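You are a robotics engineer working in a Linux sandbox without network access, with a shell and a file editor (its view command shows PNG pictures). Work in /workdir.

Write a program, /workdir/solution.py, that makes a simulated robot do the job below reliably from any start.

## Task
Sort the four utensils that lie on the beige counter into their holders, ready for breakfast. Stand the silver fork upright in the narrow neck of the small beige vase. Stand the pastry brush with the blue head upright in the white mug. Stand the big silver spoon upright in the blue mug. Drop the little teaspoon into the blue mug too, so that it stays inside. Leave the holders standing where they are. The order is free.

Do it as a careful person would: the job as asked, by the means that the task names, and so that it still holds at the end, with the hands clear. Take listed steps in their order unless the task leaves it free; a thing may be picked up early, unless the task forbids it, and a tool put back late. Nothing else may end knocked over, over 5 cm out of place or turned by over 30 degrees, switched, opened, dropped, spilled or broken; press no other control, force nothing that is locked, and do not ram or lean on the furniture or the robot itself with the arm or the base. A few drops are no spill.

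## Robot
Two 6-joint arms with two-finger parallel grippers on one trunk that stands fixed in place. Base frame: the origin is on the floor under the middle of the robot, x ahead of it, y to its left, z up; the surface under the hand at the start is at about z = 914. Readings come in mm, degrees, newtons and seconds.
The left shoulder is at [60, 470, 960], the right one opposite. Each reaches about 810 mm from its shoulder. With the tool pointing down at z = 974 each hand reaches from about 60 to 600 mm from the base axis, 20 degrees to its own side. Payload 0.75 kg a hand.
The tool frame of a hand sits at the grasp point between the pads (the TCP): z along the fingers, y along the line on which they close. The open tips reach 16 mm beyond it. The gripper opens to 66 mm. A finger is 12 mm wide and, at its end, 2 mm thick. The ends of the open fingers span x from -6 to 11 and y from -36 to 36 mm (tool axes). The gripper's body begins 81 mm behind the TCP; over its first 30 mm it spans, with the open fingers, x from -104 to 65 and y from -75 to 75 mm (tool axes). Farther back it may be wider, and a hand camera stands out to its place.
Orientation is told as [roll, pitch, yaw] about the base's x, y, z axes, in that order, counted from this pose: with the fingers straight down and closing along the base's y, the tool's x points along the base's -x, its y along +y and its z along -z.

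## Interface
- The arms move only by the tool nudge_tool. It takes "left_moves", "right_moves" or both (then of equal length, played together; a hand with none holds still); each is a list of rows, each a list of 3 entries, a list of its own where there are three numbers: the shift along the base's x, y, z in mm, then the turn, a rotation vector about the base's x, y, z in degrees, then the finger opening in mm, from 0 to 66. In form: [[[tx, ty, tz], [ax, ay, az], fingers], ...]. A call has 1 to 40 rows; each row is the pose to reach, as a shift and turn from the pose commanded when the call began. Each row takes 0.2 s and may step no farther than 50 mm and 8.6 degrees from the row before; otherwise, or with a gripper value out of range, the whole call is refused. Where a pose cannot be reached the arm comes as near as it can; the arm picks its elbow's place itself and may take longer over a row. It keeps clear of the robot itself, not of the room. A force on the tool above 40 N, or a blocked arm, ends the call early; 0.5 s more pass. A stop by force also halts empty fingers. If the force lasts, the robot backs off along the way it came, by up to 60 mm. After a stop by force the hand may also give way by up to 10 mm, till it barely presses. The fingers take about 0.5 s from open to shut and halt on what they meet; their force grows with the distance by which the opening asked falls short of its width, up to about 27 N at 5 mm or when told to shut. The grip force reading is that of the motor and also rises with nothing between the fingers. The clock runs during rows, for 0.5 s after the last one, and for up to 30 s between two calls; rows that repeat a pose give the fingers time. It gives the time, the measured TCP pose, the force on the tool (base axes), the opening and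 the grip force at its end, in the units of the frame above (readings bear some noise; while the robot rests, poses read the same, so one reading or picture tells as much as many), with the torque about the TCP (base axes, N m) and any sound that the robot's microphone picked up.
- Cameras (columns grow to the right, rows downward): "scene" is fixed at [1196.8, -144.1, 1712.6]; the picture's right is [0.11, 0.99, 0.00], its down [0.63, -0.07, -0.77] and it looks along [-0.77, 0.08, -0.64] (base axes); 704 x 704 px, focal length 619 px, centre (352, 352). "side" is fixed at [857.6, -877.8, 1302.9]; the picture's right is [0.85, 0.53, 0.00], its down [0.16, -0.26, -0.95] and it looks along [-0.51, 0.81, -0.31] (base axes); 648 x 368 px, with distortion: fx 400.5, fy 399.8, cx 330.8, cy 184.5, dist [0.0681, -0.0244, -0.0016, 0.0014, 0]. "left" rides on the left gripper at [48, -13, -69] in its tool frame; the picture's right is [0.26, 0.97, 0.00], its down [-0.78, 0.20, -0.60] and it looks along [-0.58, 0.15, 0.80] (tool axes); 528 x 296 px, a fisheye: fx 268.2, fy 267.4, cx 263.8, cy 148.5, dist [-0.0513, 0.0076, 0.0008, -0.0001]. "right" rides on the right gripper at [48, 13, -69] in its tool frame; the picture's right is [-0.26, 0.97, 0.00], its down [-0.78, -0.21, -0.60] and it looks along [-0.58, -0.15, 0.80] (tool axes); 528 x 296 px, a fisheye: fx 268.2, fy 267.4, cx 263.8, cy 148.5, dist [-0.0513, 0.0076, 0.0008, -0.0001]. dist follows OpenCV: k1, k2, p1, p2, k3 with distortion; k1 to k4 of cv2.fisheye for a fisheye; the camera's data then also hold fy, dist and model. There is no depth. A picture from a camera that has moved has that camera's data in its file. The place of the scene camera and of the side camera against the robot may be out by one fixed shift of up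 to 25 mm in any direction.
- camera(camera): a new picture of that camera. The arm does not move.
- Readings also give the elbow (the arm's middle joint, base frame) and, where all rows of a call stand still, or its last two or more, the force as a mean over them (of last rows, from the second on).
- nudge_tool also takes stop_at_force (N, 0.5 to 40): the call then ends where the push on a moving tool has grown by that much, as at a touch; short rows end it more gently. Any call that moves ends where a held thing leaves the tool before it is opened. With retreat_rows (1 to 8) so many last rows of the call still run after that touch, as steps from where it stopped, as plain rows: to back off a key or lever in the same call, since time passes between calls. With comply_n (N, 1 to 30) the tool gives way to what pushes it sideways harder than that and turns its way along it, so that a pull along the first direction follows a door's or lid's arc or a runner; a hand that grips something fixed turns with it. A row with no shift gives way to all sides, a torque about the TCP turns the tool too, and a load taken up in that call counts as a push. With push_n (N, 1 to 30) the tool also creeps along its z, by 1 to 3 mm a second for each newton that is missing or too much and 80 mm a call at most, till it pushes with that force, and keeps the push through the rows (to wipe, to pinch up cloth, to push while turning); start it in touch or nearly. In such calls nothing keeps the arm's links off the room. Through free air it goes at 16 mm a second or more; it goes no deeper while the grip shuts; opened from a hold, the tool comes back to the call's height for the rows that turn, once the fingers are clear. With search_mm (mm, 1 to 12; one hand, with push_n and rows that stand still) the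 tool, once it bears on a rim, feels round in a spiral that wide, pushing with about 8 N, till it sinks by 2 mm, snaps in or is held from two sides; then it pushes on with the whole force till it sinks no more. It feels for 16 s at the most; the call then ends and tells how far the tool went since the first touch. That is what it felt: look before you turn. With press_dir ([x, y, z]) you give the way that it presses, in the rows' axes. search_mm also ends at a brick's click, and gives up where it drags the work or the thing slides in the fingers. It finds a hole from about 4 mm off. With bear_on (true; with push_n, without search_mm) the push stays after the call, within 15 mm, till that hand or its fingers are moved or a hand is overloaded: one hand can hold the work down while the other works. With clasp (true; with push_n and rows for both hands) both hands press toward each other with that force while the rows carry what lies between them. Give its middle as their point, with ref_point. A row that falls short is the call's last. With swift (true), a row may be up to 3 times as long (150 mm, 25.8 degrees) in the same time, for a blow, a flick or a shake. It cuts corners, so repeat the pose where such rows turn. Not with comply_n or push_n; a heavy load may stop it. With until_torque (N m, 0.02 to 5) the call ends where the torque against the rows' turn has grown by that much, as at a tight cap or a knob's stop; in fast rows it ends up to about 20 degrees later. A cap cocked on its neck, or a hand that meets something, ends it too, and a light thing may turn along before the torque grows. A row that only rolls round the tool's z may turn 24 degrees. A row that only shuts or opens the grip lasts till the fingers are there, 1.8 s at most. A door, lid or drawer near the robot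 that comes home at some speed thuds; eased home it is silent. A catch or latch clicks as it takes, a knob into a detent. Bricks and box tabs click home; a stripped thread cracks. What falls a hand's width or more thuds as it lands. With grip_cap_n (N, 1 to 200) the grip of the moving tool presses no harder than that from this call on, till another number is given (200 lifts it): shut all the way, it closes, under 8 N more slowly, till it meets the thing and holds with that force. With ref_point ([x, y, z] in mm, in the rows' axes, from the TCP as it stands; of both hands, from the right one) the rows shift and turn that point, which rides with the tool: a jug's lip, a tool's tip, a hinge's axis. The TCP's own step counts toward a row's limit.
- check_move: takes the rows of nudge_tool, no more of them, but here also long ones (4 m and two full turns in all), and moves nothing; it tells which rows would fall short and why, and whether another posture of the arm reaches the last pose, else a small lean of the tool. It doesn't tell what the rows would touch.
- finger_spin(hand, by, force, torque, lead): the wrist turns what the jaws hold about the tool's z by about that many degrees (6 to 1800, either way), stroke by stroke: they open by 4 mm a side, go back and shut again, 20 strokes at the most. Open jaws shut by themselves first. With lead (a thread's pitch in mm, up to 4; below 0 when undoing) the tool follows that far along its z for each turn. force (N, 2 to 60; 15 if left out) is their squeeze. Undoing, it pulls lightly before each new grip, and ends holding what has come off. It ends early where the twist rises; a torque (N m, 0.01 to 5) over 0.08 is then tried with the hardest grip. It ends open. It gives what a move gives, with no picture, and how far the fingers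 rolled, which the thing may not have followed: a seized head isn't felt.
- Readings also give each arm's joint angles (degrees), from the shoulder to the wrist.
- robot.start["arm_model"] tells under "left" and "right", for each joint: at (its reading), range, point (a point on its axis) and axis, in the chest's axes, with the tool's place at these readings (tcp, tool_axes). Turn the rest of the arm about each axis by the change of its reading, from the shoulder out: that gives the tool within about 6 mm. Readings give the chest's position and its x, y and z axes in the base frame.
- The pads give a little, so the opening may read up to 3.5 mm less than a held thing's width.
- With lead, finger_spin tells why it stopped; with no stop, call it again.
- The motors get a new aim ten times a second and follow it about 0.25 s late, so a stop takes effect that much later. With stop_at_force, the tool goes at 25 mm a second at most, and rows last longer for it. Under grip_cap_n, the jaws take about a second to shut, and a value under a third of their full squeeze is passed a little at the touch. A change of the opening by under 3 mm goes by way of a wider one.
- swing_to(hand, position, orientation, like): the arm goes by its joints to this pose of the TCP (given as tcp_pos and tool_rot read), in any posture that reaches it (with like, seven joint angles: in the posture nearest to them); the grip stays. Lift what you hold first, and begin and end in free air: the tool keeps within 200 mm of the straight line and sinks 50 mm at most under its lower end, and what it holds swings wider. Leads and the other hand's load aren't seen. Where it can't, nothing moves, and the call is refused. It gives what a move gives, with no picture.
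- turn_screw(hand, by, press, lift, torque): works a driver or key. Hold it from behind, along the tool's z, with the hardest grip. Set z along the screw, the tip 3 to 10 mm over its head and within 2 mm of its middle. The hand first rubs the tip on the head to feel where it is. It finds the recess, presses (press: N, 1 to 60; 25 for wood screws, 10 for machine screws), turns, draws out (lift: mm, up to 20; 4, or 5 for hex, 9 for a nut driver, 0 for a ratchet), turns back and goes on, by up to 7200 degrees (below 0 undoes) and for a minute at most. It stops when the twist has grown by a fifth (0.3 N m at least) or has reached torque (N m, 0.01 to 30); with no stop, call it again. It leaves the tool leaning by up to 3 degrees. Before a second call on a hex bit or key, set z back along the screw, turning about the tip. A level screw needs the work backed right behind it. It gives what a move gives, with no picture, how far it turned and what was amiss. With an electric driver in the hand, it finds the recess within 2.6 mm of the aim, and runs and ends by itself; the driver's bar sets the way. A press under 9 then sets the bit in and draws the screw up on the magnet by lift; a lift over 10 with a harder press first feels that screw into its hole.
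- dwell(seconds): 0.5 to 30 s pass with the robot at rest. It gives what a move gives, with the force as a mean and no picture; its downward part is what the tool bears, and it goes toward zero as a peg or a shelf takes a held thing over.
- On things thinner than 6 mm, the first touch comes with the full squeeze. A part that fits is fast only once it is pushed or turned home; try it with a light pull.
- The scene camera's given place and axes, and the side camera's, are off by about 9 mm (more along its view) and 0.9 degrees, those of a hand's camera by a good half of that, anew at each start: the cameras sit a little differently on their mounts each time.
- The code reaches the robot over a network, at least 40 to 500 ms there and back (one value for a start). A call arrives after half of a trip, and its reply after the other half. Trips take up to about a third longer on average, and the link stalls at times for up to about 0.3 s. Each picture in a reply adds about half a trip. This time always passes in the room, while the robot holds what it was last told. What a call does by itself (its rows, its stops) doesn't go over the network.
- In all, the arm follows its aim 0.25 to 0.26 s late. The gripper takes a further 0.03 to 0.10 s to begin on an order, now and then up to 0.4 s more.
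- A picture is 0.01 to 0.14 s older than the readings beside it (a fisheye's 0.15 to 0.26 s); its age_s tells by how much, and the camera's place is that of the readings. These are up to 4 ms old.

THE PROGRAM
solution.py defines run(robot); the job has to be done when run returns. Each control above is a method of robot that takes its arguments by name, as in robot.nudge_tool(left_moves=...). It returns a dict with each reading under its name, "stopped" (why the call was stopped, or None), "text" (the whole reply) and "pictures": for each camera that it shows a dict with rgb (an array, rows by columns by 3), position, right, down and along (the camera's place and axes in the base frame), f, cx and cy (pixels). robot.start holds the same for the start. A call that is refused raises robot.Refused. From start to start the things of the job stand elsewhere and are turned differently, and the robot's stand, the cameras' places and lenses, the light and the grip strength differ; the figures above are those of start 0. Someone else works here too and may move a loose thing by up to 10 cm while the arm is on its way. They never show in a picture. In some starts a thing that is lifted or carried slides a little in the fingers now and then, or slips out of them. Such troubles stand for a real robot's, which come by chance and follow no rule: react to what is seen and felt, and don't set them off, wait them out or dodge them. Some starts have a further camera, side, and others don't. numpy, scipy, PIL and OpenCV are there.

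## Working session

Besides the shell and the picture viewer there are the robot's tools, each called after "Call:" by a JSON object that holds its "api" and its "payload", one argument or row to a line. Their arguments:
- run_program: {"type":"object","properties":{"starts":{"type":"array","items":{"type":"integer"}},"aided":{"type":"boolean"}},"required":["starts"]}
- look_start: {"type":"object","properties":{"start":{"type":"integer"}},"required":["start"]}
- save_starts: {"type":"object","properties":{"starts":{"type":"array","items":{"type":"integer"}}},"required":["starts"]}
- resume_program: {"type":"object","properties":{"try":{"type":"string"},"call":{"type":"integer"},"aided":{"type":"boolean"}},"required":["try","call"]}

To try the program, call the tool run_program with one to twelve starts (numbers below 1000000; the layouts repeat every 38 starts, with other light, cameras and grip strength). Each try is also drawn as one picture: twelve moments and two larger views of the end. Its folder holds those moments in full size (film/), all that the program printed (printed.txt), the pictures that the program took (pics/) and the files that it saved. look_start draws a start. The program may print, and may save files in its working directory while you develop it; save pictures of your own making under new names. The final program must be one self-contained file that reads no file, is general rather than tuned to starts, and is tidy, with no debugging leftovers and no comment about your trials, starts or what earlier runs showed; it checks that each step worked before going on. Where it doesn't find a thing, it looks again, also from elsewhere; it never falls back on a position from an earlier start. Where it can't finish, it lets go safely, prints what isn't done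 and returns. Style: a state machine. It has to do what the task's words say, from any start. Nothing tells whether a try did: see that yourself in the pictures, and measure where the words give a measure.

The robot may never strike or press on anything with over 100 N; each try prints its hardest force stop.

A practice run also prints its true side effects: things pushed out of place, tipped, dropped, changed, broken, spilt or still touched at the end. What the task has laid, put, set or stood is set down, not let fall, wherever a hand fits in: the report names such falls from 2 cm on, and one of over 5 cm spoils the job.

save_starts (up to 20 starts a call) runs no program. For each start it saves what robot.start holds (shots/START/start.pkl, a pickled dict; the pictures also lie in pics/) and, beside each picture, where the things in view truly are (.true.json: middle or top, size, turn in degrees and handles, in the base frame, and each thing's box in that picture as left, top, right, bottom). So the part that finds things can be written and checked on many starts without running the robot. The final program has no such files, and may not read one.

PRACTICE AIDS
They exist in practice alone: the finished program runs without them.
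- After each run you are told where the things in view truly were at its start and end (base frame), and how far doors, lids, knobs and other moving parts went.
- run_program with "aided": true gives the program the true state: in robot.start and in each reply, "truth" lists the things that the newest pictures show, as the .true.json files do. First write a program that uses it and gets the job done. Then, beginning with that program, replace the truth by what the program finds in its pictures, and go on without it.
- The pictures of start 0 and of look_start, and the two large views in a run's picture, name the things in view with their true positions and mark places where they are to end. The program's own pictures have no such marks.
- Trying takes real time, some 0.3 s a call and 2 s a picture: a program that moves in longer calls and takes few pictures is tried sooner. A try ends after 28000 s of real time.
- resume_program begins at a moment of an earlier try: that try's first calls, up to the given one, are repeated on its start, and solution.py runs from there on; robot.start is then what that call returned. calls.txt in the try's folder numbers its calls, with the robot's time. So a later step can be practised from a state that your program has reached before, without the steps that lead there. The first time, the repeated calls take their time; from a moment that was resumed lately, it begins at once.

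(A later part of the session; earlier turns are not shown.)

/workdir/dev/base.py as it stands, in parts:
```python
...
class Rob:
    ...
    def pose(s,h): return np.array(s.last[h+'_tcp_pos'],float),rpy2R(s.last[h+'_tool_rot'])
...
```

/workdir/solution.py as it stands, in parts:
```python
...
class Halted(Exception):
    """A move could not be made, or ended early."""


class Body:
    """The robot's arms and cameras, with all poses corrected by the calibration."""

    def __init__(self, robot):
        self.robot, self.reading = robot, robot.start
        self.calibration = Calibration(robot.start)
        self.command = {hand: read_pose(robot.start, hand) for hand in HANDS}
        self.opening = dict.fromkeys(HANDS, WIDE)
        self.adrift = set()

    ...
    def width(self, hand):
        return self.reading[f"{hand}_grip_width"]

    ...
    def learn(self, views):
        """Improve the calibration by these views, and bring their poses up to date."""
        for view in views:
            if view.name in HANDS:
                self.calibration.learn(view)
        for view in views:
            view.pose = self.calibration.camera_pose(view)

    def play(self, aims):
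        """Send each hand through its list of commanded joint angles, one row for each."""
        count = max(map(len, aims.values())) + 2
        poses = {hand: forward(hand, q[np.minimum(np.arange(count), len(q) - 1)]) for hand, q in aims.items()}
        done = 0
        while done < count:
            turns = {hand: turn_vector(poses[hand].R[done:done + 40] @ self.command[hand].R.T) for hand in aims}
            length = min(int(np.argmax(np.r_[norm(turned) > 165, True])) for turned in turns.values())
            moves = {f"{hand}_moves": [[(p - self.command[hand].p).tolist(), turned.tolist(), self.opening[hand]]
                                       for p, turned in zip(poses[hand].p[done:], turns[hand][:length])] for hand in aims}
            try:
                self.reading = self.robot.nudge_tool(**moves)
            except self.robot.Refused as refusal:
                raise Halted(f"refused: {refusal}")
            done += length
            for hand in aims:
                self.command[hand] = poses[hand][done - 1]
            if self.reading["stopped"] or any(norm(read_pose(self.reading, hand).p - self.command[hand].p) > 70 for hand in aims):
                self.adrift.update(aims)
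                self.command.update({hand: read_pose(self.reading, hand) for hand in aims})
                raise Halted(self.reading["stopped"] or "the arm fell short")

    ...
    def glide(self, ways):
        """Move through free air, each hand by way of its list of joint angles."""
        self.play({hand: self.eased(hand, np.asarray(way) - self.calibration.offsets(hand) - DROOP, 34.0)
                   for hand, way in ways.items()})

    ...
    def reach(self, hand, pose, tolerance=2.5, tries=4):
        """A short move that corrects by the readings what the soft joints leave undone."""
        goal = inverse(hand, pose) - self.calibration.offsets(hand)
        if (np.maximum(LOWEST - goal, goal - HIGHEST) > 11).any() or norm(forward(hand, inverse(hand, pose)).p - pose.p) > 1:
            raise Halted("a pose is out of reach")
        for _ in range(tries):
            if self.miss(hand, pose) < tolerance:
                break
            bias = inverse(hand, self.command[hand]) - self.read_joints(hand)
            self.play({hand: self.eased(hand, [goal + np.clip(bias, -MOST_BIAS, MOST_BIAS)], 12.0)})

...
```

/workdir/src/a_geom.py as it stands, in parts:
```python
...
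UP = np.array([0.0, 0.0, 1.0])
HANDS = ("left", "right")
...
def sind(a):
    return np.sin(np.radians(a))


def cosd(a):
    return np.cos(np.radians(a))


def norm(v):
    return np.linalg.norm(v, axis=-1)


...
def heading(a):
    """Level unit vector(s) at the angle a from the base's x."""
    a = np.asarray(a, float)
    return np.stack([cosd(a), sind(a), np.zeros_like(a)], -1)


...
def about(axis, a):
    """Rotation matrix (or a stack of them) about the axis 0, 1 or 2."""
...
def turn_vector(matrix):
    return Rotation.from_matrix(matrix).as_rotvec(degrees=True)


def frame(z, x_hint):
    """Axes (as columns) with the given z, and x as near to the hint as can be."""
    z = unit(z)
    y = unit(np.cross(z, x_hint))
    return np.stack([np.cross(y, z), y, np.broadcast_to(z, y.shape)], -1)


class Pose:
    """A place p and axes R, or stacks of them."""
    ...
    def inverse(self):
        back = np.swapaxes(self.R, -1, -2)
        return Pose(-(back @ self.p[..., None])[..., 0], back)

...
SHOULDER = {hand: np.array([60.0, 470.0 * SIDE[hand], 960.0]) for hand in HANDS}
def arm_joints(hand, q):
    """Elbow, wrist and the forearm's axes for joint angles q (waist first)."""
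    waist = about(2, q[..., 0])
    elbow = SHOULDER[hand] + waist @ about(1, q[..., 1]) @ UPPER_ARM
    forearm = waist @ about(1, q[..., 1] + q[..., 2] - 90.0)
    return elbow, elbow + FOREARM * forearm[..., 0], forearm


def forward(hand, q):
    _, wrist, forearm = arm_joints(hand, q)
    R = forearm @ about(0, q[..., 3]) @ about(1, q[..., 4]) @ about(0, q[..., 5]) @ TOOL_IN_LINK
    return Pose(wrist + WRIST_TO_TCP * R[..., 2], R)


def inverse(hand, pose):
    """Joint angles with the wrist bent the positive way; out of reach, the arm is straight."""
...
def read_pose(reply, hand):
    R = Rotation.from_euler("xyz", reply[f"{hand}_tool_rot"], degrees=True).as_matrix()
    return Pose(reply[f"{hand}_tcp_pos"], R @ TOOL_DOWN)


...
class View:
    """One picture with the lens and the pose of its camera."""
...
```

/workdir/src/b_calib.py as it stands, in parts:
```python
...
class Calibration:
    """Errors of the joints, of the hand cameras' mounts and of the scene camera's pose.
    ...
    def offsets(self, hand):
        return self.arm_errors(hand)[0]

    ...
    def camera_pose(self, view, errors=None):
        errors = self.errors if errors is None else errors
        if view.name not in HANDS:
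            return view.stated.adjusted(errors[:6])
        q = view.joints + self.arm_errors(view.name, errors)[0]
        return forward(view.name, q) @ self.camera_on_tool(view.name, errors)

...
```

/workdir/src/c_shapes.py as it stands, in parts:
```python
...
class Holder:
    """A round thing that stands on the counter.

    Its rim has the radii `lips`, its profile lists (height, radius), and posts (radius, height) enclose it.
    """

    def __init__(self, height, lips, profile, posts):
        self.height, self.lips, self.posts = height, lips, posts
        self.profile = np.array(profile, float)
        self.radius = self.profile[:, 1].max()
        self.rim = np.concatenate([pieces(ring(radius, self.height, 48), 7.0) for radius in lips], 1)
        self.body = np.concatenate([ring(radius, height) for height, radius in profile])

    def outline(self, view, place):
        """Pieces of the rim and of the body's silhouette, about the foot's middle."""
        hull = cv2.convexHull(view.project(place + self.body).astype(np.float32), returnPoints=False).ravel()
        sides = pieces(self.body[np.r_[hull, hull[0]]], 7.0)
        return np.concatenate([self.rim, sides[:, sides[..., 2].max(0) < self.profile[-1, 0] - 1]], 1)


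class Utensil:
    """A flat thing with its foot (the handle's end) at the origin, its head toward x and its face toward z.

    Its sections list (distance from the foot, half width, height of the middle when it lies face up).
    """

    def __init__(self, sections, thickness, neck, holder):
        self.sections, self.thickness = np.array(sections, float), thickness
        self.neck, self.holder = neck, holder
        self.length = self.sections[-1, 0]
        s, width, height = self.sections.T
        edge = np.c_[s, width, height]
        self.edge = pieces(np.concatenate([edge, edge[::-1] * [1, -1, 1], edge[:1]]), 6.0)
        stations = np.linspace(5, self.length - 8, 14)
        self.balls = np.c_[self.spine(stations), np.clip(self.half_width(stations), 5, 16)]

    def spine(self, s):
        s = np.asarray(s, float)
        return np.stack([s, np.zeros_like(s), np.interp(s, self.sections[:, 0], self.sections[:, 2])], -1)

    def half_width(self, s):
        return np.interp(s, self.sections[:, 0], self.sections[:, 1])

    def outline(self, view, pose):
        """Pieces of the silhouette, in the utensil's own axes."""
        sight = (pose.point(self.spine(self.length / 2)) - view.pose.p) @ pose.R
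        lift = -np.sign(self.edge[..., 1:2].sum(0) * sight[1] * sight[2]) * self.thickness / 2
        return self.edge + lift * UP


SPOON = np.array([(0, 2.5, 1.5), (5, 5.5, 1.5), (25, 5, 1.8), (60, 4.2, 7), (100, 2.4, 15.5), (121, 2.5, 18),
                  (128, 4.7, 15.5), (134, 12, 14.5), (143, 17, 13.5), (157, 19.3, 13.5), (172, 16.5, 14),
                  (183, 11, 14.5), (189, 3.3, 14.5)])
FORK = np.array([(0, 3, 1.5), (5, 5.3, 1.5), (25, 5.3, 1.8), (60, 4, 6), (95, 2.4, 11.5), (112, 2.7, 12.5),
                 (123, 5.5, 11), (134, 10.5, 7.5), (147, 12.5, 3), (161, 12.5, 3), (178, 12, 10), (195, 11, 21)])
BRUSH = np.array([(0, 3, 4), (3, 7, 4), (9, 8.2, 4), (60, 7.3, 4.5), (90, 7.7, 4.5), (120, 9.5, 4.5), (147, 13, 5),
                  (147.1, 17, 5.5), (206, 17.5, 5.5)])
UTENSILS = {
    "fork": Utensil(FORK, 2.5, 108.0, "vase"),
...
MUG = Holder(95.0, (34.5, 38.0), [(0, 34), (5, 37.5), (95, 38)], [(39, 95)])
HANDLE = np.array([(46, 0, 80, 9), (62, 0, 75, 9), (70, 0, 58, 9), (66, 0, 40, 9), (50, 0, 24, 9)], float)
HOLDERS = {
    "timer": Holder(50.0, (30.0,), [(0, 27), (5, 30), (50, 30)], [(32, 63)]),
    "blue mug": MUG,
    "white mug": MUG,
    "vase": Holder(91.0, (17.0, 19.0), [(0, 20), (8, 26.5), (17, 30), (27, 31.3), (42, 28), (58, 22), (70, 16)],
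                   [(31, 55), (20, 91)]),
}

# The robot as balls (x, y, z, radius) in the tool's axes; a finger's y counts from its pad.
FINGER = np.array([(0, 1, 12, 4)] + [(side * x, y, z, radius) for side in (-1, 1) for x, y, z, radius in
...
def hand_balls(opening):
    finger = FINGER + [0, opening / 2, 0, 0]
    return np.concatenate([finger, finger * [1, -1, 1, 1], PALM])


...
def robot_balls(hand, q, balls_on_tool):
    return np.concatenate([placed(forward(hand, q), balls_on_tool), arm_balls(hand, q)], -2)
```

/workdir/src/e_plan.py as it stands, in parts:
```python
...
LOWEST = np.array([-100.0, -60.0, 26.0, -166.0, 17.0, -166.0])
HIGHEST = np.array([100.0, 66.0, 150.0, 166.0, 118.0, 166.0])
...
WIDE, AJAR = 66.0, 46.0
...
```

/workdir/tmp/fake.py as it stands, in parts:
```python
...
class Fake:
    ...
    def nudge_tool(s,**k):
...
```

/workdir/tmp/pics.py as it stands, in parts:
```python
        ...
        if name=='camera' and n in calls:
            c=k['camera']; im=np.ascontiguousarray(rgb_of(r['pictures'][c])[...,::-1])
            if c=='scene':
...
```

```bash
cd /workdir && cat > src/f_body.py <<'E'


# -------------------------------------------------------------------- motion

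# Each joint sags by its load and sticks by its friction: (per metre of lever, fixed), in degrees.
SAG = np.array([[0.0, 1.2, 0.0, 4.0, 2.5, 0.0], [0.0, 0.0, 0.35, 0.0, 0.0, 0.0]])
FRICTION = np.array([[0.0, 0.5, 0.0, 1.8, 0.0, 0.0], [0.15, 0.47, 0.4, 0.1, 0.2, 0.17]])
MOST_TRIM = 1.3


class Halted(Exception):
    """A move could not be made, or ended early."""


def lag(hand, q, sense):
    """How far the soft joints rest from their command, after a move in the given sense."""
    elbow, wrist, forearm = arm_joints(hand, q)
    hand_lever = 110 * forward(hand, q).R[..., 2]
    weight = np.cross(hand_lever, -UP)
    levers = np.zeros(q.shape)
    levers[..., 1] = ((elbow + 2 * wrist + hand_lever - 3 * SHOULDER[hand]) * heading(q[..., 0])).sum(-1)
    levers[..., 3] = (weight * forearm[..., 0]).sum(-1)
    levers[..., 4] = (weight * (forearm @ about(0, q[..., 3]))[..., 1]).sum(-1)
    levers /= 1000
    return SAG[0] * levers + SAG[1] - sense * (FRICTION[0] * abs(levers) + FRICTION[1])


def row_sizes(poses, step, angle):
    """The steps between poses, in units of the longest that is allowed."""
    turned = norm(turn_vector(poses.R[1:] @ np.swapaxes(poses.R[:-1], -1, -2)))
    return np.maximum(norm(np.diff(poses.p, axis=0)) / step, turned / angle)


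class Arm:
    """One arm's command, and what is known of how its joints follow it."""

    def __init__(self, hand, reading):
        self.hand, self.opening = hand, WIDE
        self.reset(reading)

    def reset(self, reading):
        self.q = inverse(self.hand, read_pose(reading, self.hand))
        self.sense, self.trim, self.glides = np.zeros(6), np.zeros(6), 0
        self.command = forward(self.hand, self.q - lag(self.hand, self.q, 0.0))

    def rows(self, aims, step):
        """Commands that take the joints through the aims, slowly at the ends of each leg."""
        here, rows = self.q, [inverse(self.hand, self.command)]
        for aim in aims:
            need = max(20 * row_sizes(forward(self.hand, np.linspace(here, aim, 21)), step, 7.0).max(),
                       abs(aim - here).max() / 9)
            count = int(need) + (3 if need > 1 else 1)
            speed = np.minimum(np.minimum(np.arange(count), np.arange(count)[::-1]) + 1, 3)
            q = here + (np.cumsum(speed) / speed.sum())[:, None] * (aim - here)
            self.sense = np.where(abs(aim - here) > 0.15, np.sign(aim - here), self.sense)
            rows.extend(q - lag(self.hand, q, self.sense) - self.trim)
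            here = aim
        counts = row_sizes(forward(self.hand, np.array(rows)), 42.0, 7.8).astype(int) + 1
        return np.concatenate([np.linspace(a, b, count + 1)[1:] for a, b, count in zip(rows, rows[1:], counts)])

    def surprise(self):
        return self.q - inverse(self.hand, self.command) - lag(self.hand, self.q, self.sense)

    def learn_trim(self):
        self.trim = np.where(self.sense != 0, np.clip(self.surprise(), -MOST_TRIM, MOST_TRIM), self.trim)

    def learn_command(self):
        """The command is known only by reckoning; a long move in free air shows where it really is."""
        self.glides += 1
        self.command = forward(self.hand, inverse(self.hand, self.command) + max(0.8 / self.glides, 0.15) * self.surprise())
        self.learn_trim()


class Body:
    """The robot's arms and cameras, with all poses corrected by the calibration."""

    def __init__(self, robot):
        self.robot, self.reading = robot, robot.start
        self.calibration = Calibration(robot.start)
        self.arms = {hand: Arm(hand, robot.start) for hand in HANDS}

    def joints(self, hand):
        return self.arms[hand].q + self.calibration.offsets(hand)

    def tool(self, hand):
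        return forward(hand, self.joints(hand))

    def width(self, hand):
        return self.reading[f"{hand}_grip_width"]

    def holds(self, hand):
        return self.arms[hand].opening == 0 and self.width(hand) > 0.8

    def balls(self, hand):
        return robot_balls(hand, self.joints(hand), hand_balls(self.width(hand)))

    def view(self, camera, picture):
        view = View(camera, picture)
        view.robot = np.concatenate([self.balls(hand) for hand in HANDS if hand != camera])
        if camera in HANDS:
            view.joints = inverse(camera, view.stated @ self.calibration.mount[camera].inverse())
        view.pose = self.calibration.camera_pose(view)
        return view

    def look(self, *cameras):
        return [self.view(camera, self.robot.camera(camera=camera)["pictures"][camera]) for camera in cameras]

    def learn(self, views):
        """Improve the calibration by these views, and bring their poses up to date."""
        for view in views:
            if view.name in HANDS:
                self.calibration.learn(view)
        for view in views:
            view.pose = self.calibration.camera_pose(view)

    def play(self, rows):
        """Send each arm through its rows of commanded joint angles, and let it come to rest."""
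        arms = [self.arms[hand] for hand in rows]
        count, done = max(map(len, rows.values())) + 2, 0
        poses = {hand: forward(hand, q[np.minimum(np.arange(count), len(q) - 1)]) for hand, q in rows.items()}
        while done < count:
            turns = {arm.hand: turn_vector(poses[arm.hand].R[done:done + 40] @ arm.command.R.T) for arm in arms}
            length = min(int(np.argmax(np.r_[norm(turned) > 165, True])) for turned in turns.values())
            moves = {f"{arm.hand}_moves": [[(p - arm.command.p).tolist(), turned.tolist(), arm.opening] for p, turned
                                           in zip(poses[arm.hand].p[done:], turns[arm.hand][:length])] for arm in arms}
            try:
                self.reading = self.robot.nudge_tool(**moves)
            except self.robot.Refused as refusal:
                raise Halted(f"refused: {refusal}")
            done += length
            for hand, arm in self.arms.items():
                arm.q = inverse(hand, read_pose(self.reading, hand))
                arm.command = poses[hand][done - 1] if hand in rows else arm.command
            if self.reading["stopped"] or any(norm(forward(arm.hand, arm.q).p - arm.command.p) > 80 for arm in arms):
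                for arm in arms:
                    arm.reset(self.reading)
                raise Halted(self.reading["stopped"] or "the arm fell short")

    def glide(self, ways):
        """Move through free air, each hand by way of its list of joint angles."""
        far = [hand for hand, way in ways.items() if abs(way[-1] - self.joints(hand)).max() > 20]
        for hand in far:
            self.arms[hand].trim = np.zeros(6)
        self.play({hand: self.arms[hand].rows(way - self.calibration.offsets(hand), 34.0) for hand, way in ways.items()})
        for hand in far:
            self.arms[hand].learn_command()

    def nudge(self, hand, pose):
        """A short, slow move that may end in touch with something."""
        q = inverse(hand, pose)
        if (np.maximum(LOWEST - q, q - HIGHEST) > 9).any() or norm(forward(hand, q).p - pose.p) > 1:
            raise Halted("a pose is out of reach")
        self.play({hand: self.arms[hand].rows([q - self.calibration.offsets(hand)], 12.0)})

    def reach(self, hand, pose, tolerance, tries):
        """A short move in free air, repeated till the tool is within the tolerance (a degree counts as a mm)."""
        for _ in range(tries):
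            tool = self.tool(hand)
            if norm(tool.p - pose.p) + norm(turn_vector(tool.R @ pose.R.T)) < tolerance:
                break
            self.nudge(hand, pose)
            self.arms[hand].learn_trim()

    def grip(self, hand, *openings):
        """Stop pressing on anything, then set the fingers to one opening after the other."""
        arm = self.arms[hand]
        arm.sense = np.zeros(6)
        rest = arm.rows([arm.q], 12.0)
        self.play({hand: rest})
        for arm.opening in openings:
            self.play({hand: rest[[-1, -1]]})
E
python - <<'E'
s=open('/workdir/src/c_shapes.py').read()
s=s.replace('''    Its rim has the radii `lips`, its profile lists (height, radius), and posts (radius, height) enclose it.
    """

    def __init__(self, height, lips, profile, posts):
        self.height, self.lips, self.posts = height, lips, posts
''','''    Its rim has the radii `lips`, its profile lists (height, radius), and posts (radius, height) enclose it.
    Inside, it has a floor of some thickness and is at its narrowest `bore` in radius.
    """

    def __init__(self, height, lips, profile, posts, floor=0.0, bore=0.0):
        self.height, self.lips, self.posts, self.floor, self.bore = height, lips, posts, floor, bore
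''')
s=s.replace('''    """A flat thing with its foot (the handle's end) at the origin, its head toward x and its face toward z.

    Its sections list (distance from the foot, half width, height of the middle when it lies face up).
    """

    def __init__(self, sections, thickness, neck, holder):
        self.sections, self.thickness = np.array(sections, float), thickness
        self.neck, self.holder = neck, holder
''','''    """A flat thing with its foot (the end that goes in first) at the origin, its length along x and its face toward z.

    Its sections list (distance from the foot, half width, height of the middle when it lies face up).
    It is held at the distance `neck`. Its stances in the holder list (lean, roll, cost), see `leaning`.
    """

    def __init__(self, sections, thickness, neck, holder, stances):
        self.sections, self.thickness = np.array(sections, float), thickness
        self.neck, self.holder, self.stances = neck, holder, stances
''')
old=s[s.index('UTENSILS = {'):s.index('HANDLE = ')]
s=s.replace(old,'''TEASPOON = 0.74 * ([189, 0, 0] + SPOON[::-1] * [-1, 1, 1])
UTENSILS = {
    "fork": Utensil(FORK, 2.5, 111.0, "vase", [(3, 180, 0)]),
    "brush": Utensil(BRUSH, 8.0, 118.0, "white mug", [(9, 0, 0), (9, 180, 0)]),
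    "spoon": Utensil(SPOON, 2.5, 115.0, "blue mug", [(5, 180, 0)]),
    "teaspoon": Utensil(TEASPOON, 2.0, 103.0, "blue mug", [(8, roll, 0) for roll in (0, 90, 180, 270)]),
}
MUG = Holder(95.0, (34.5, 38.0), [(0, 34), (5, 37.5), (95, 38)], [(39, 95)], 6.0, 34.0)
''')
s=s.replace('[(31, 55), (20, 91)]),','[(31, 55), (20, 91)], 4.5, 14.5),')
s=s.replace('''# The robot as balls''','''
def leaning(name, place, stance, gap=0.0):
    """Poses of a utensil that stands on its holder's floor and leans on the rim, or nearly.

    A stance is (azimuth of the lean, lean, roll); at a roll of 0 the utensil's face is toward the rim.
    """
    shape = UTENSILS[name]
    holder, (azimuth, lean, roll) = HOLDERS[shape.holder], stance[:3]
    depth, foot = holder.height - holder.floor, shape.spine(0.0)
    line = cosd(lean)[..., None] * UP + sind(lean)[..., None] * heading(azimuth)
    R = frame(line, heading(azimuth)) @ about(2, roll) @ frame(shape.spine(depth) - foot, UP).T
    aside = np.minimum(holder.bore - shape.thickness / 2 - gap - depth * np.tan(np.radians(lean)),
                       holder.bore - shape.half_width(shape.length / 10))
    return Pose(place + holder.floor * UP + aside[..., None] * heading(azimuth) - R @ foot, R)


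# The robot as balls''')
open('/workdir/src/c_shapes.py','w').write(s)
E
sed -n 20,50p src/c_shapes.py
```

```text
    Its rim has the radii `lips`, its profile lists (height, radius), and posts (radius, height) enclose it.
    Inside, it has a floor of some thickness and is at its narrowest `bore` in radius.
    """

    def __init__(self, height, lips, profile, posts, floor=0.0, bore=0.0):
        self.height, self.lips, self.posts, self.floor, self.bore = height, lips, posts, floor, bore
        self.profile = np.array(profile, float)
        self.radius = self.profile[:, 1].max()
        self.rim = np.concatenate([pieces(ring(radius, self.height, 48), 7.0) for radius in lips], 1)
        self.body = np.concatenate([ring(radius, height) for height, radius in profile])

    def outline(self, view, place):
        """Pieces of the rim and of the body's silhouette, about the foot's middle."""
        hull = cv2.convexHull(view.project(place + self.body).astype(np.float32), returnPoints=False).ravel()
        sides = pieces(self.body[np.r_[hull, hull[0]]], 7.0)
        return np.concatenate([self.rim, sides[:, sides[..., 2].max(0) < self.profile[-1, 0] - 1]], 1)


class Utensil:
    """A flat thing with its foot (the end that goes in first) at the origin, its length along x and its face toward z.

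    Its sections list (distance from the foot, half width, height of the middle when it lies face up).
    It is held at the distance `neck`. Its stances in the holder list (lean, roll, cost), see `leaning`.
    """

    def __init__(self, sections, thickness, neck, holder, stances):
        self.sections, self.thickness = np.array(sections, float), thickness
        self.neck, self.holder, self.stances = neck, holder, stances
        self.length = self.sections[-1, 0]
        s, width, height = self.sections.T
        edge = np.c_[s, width, height]
```

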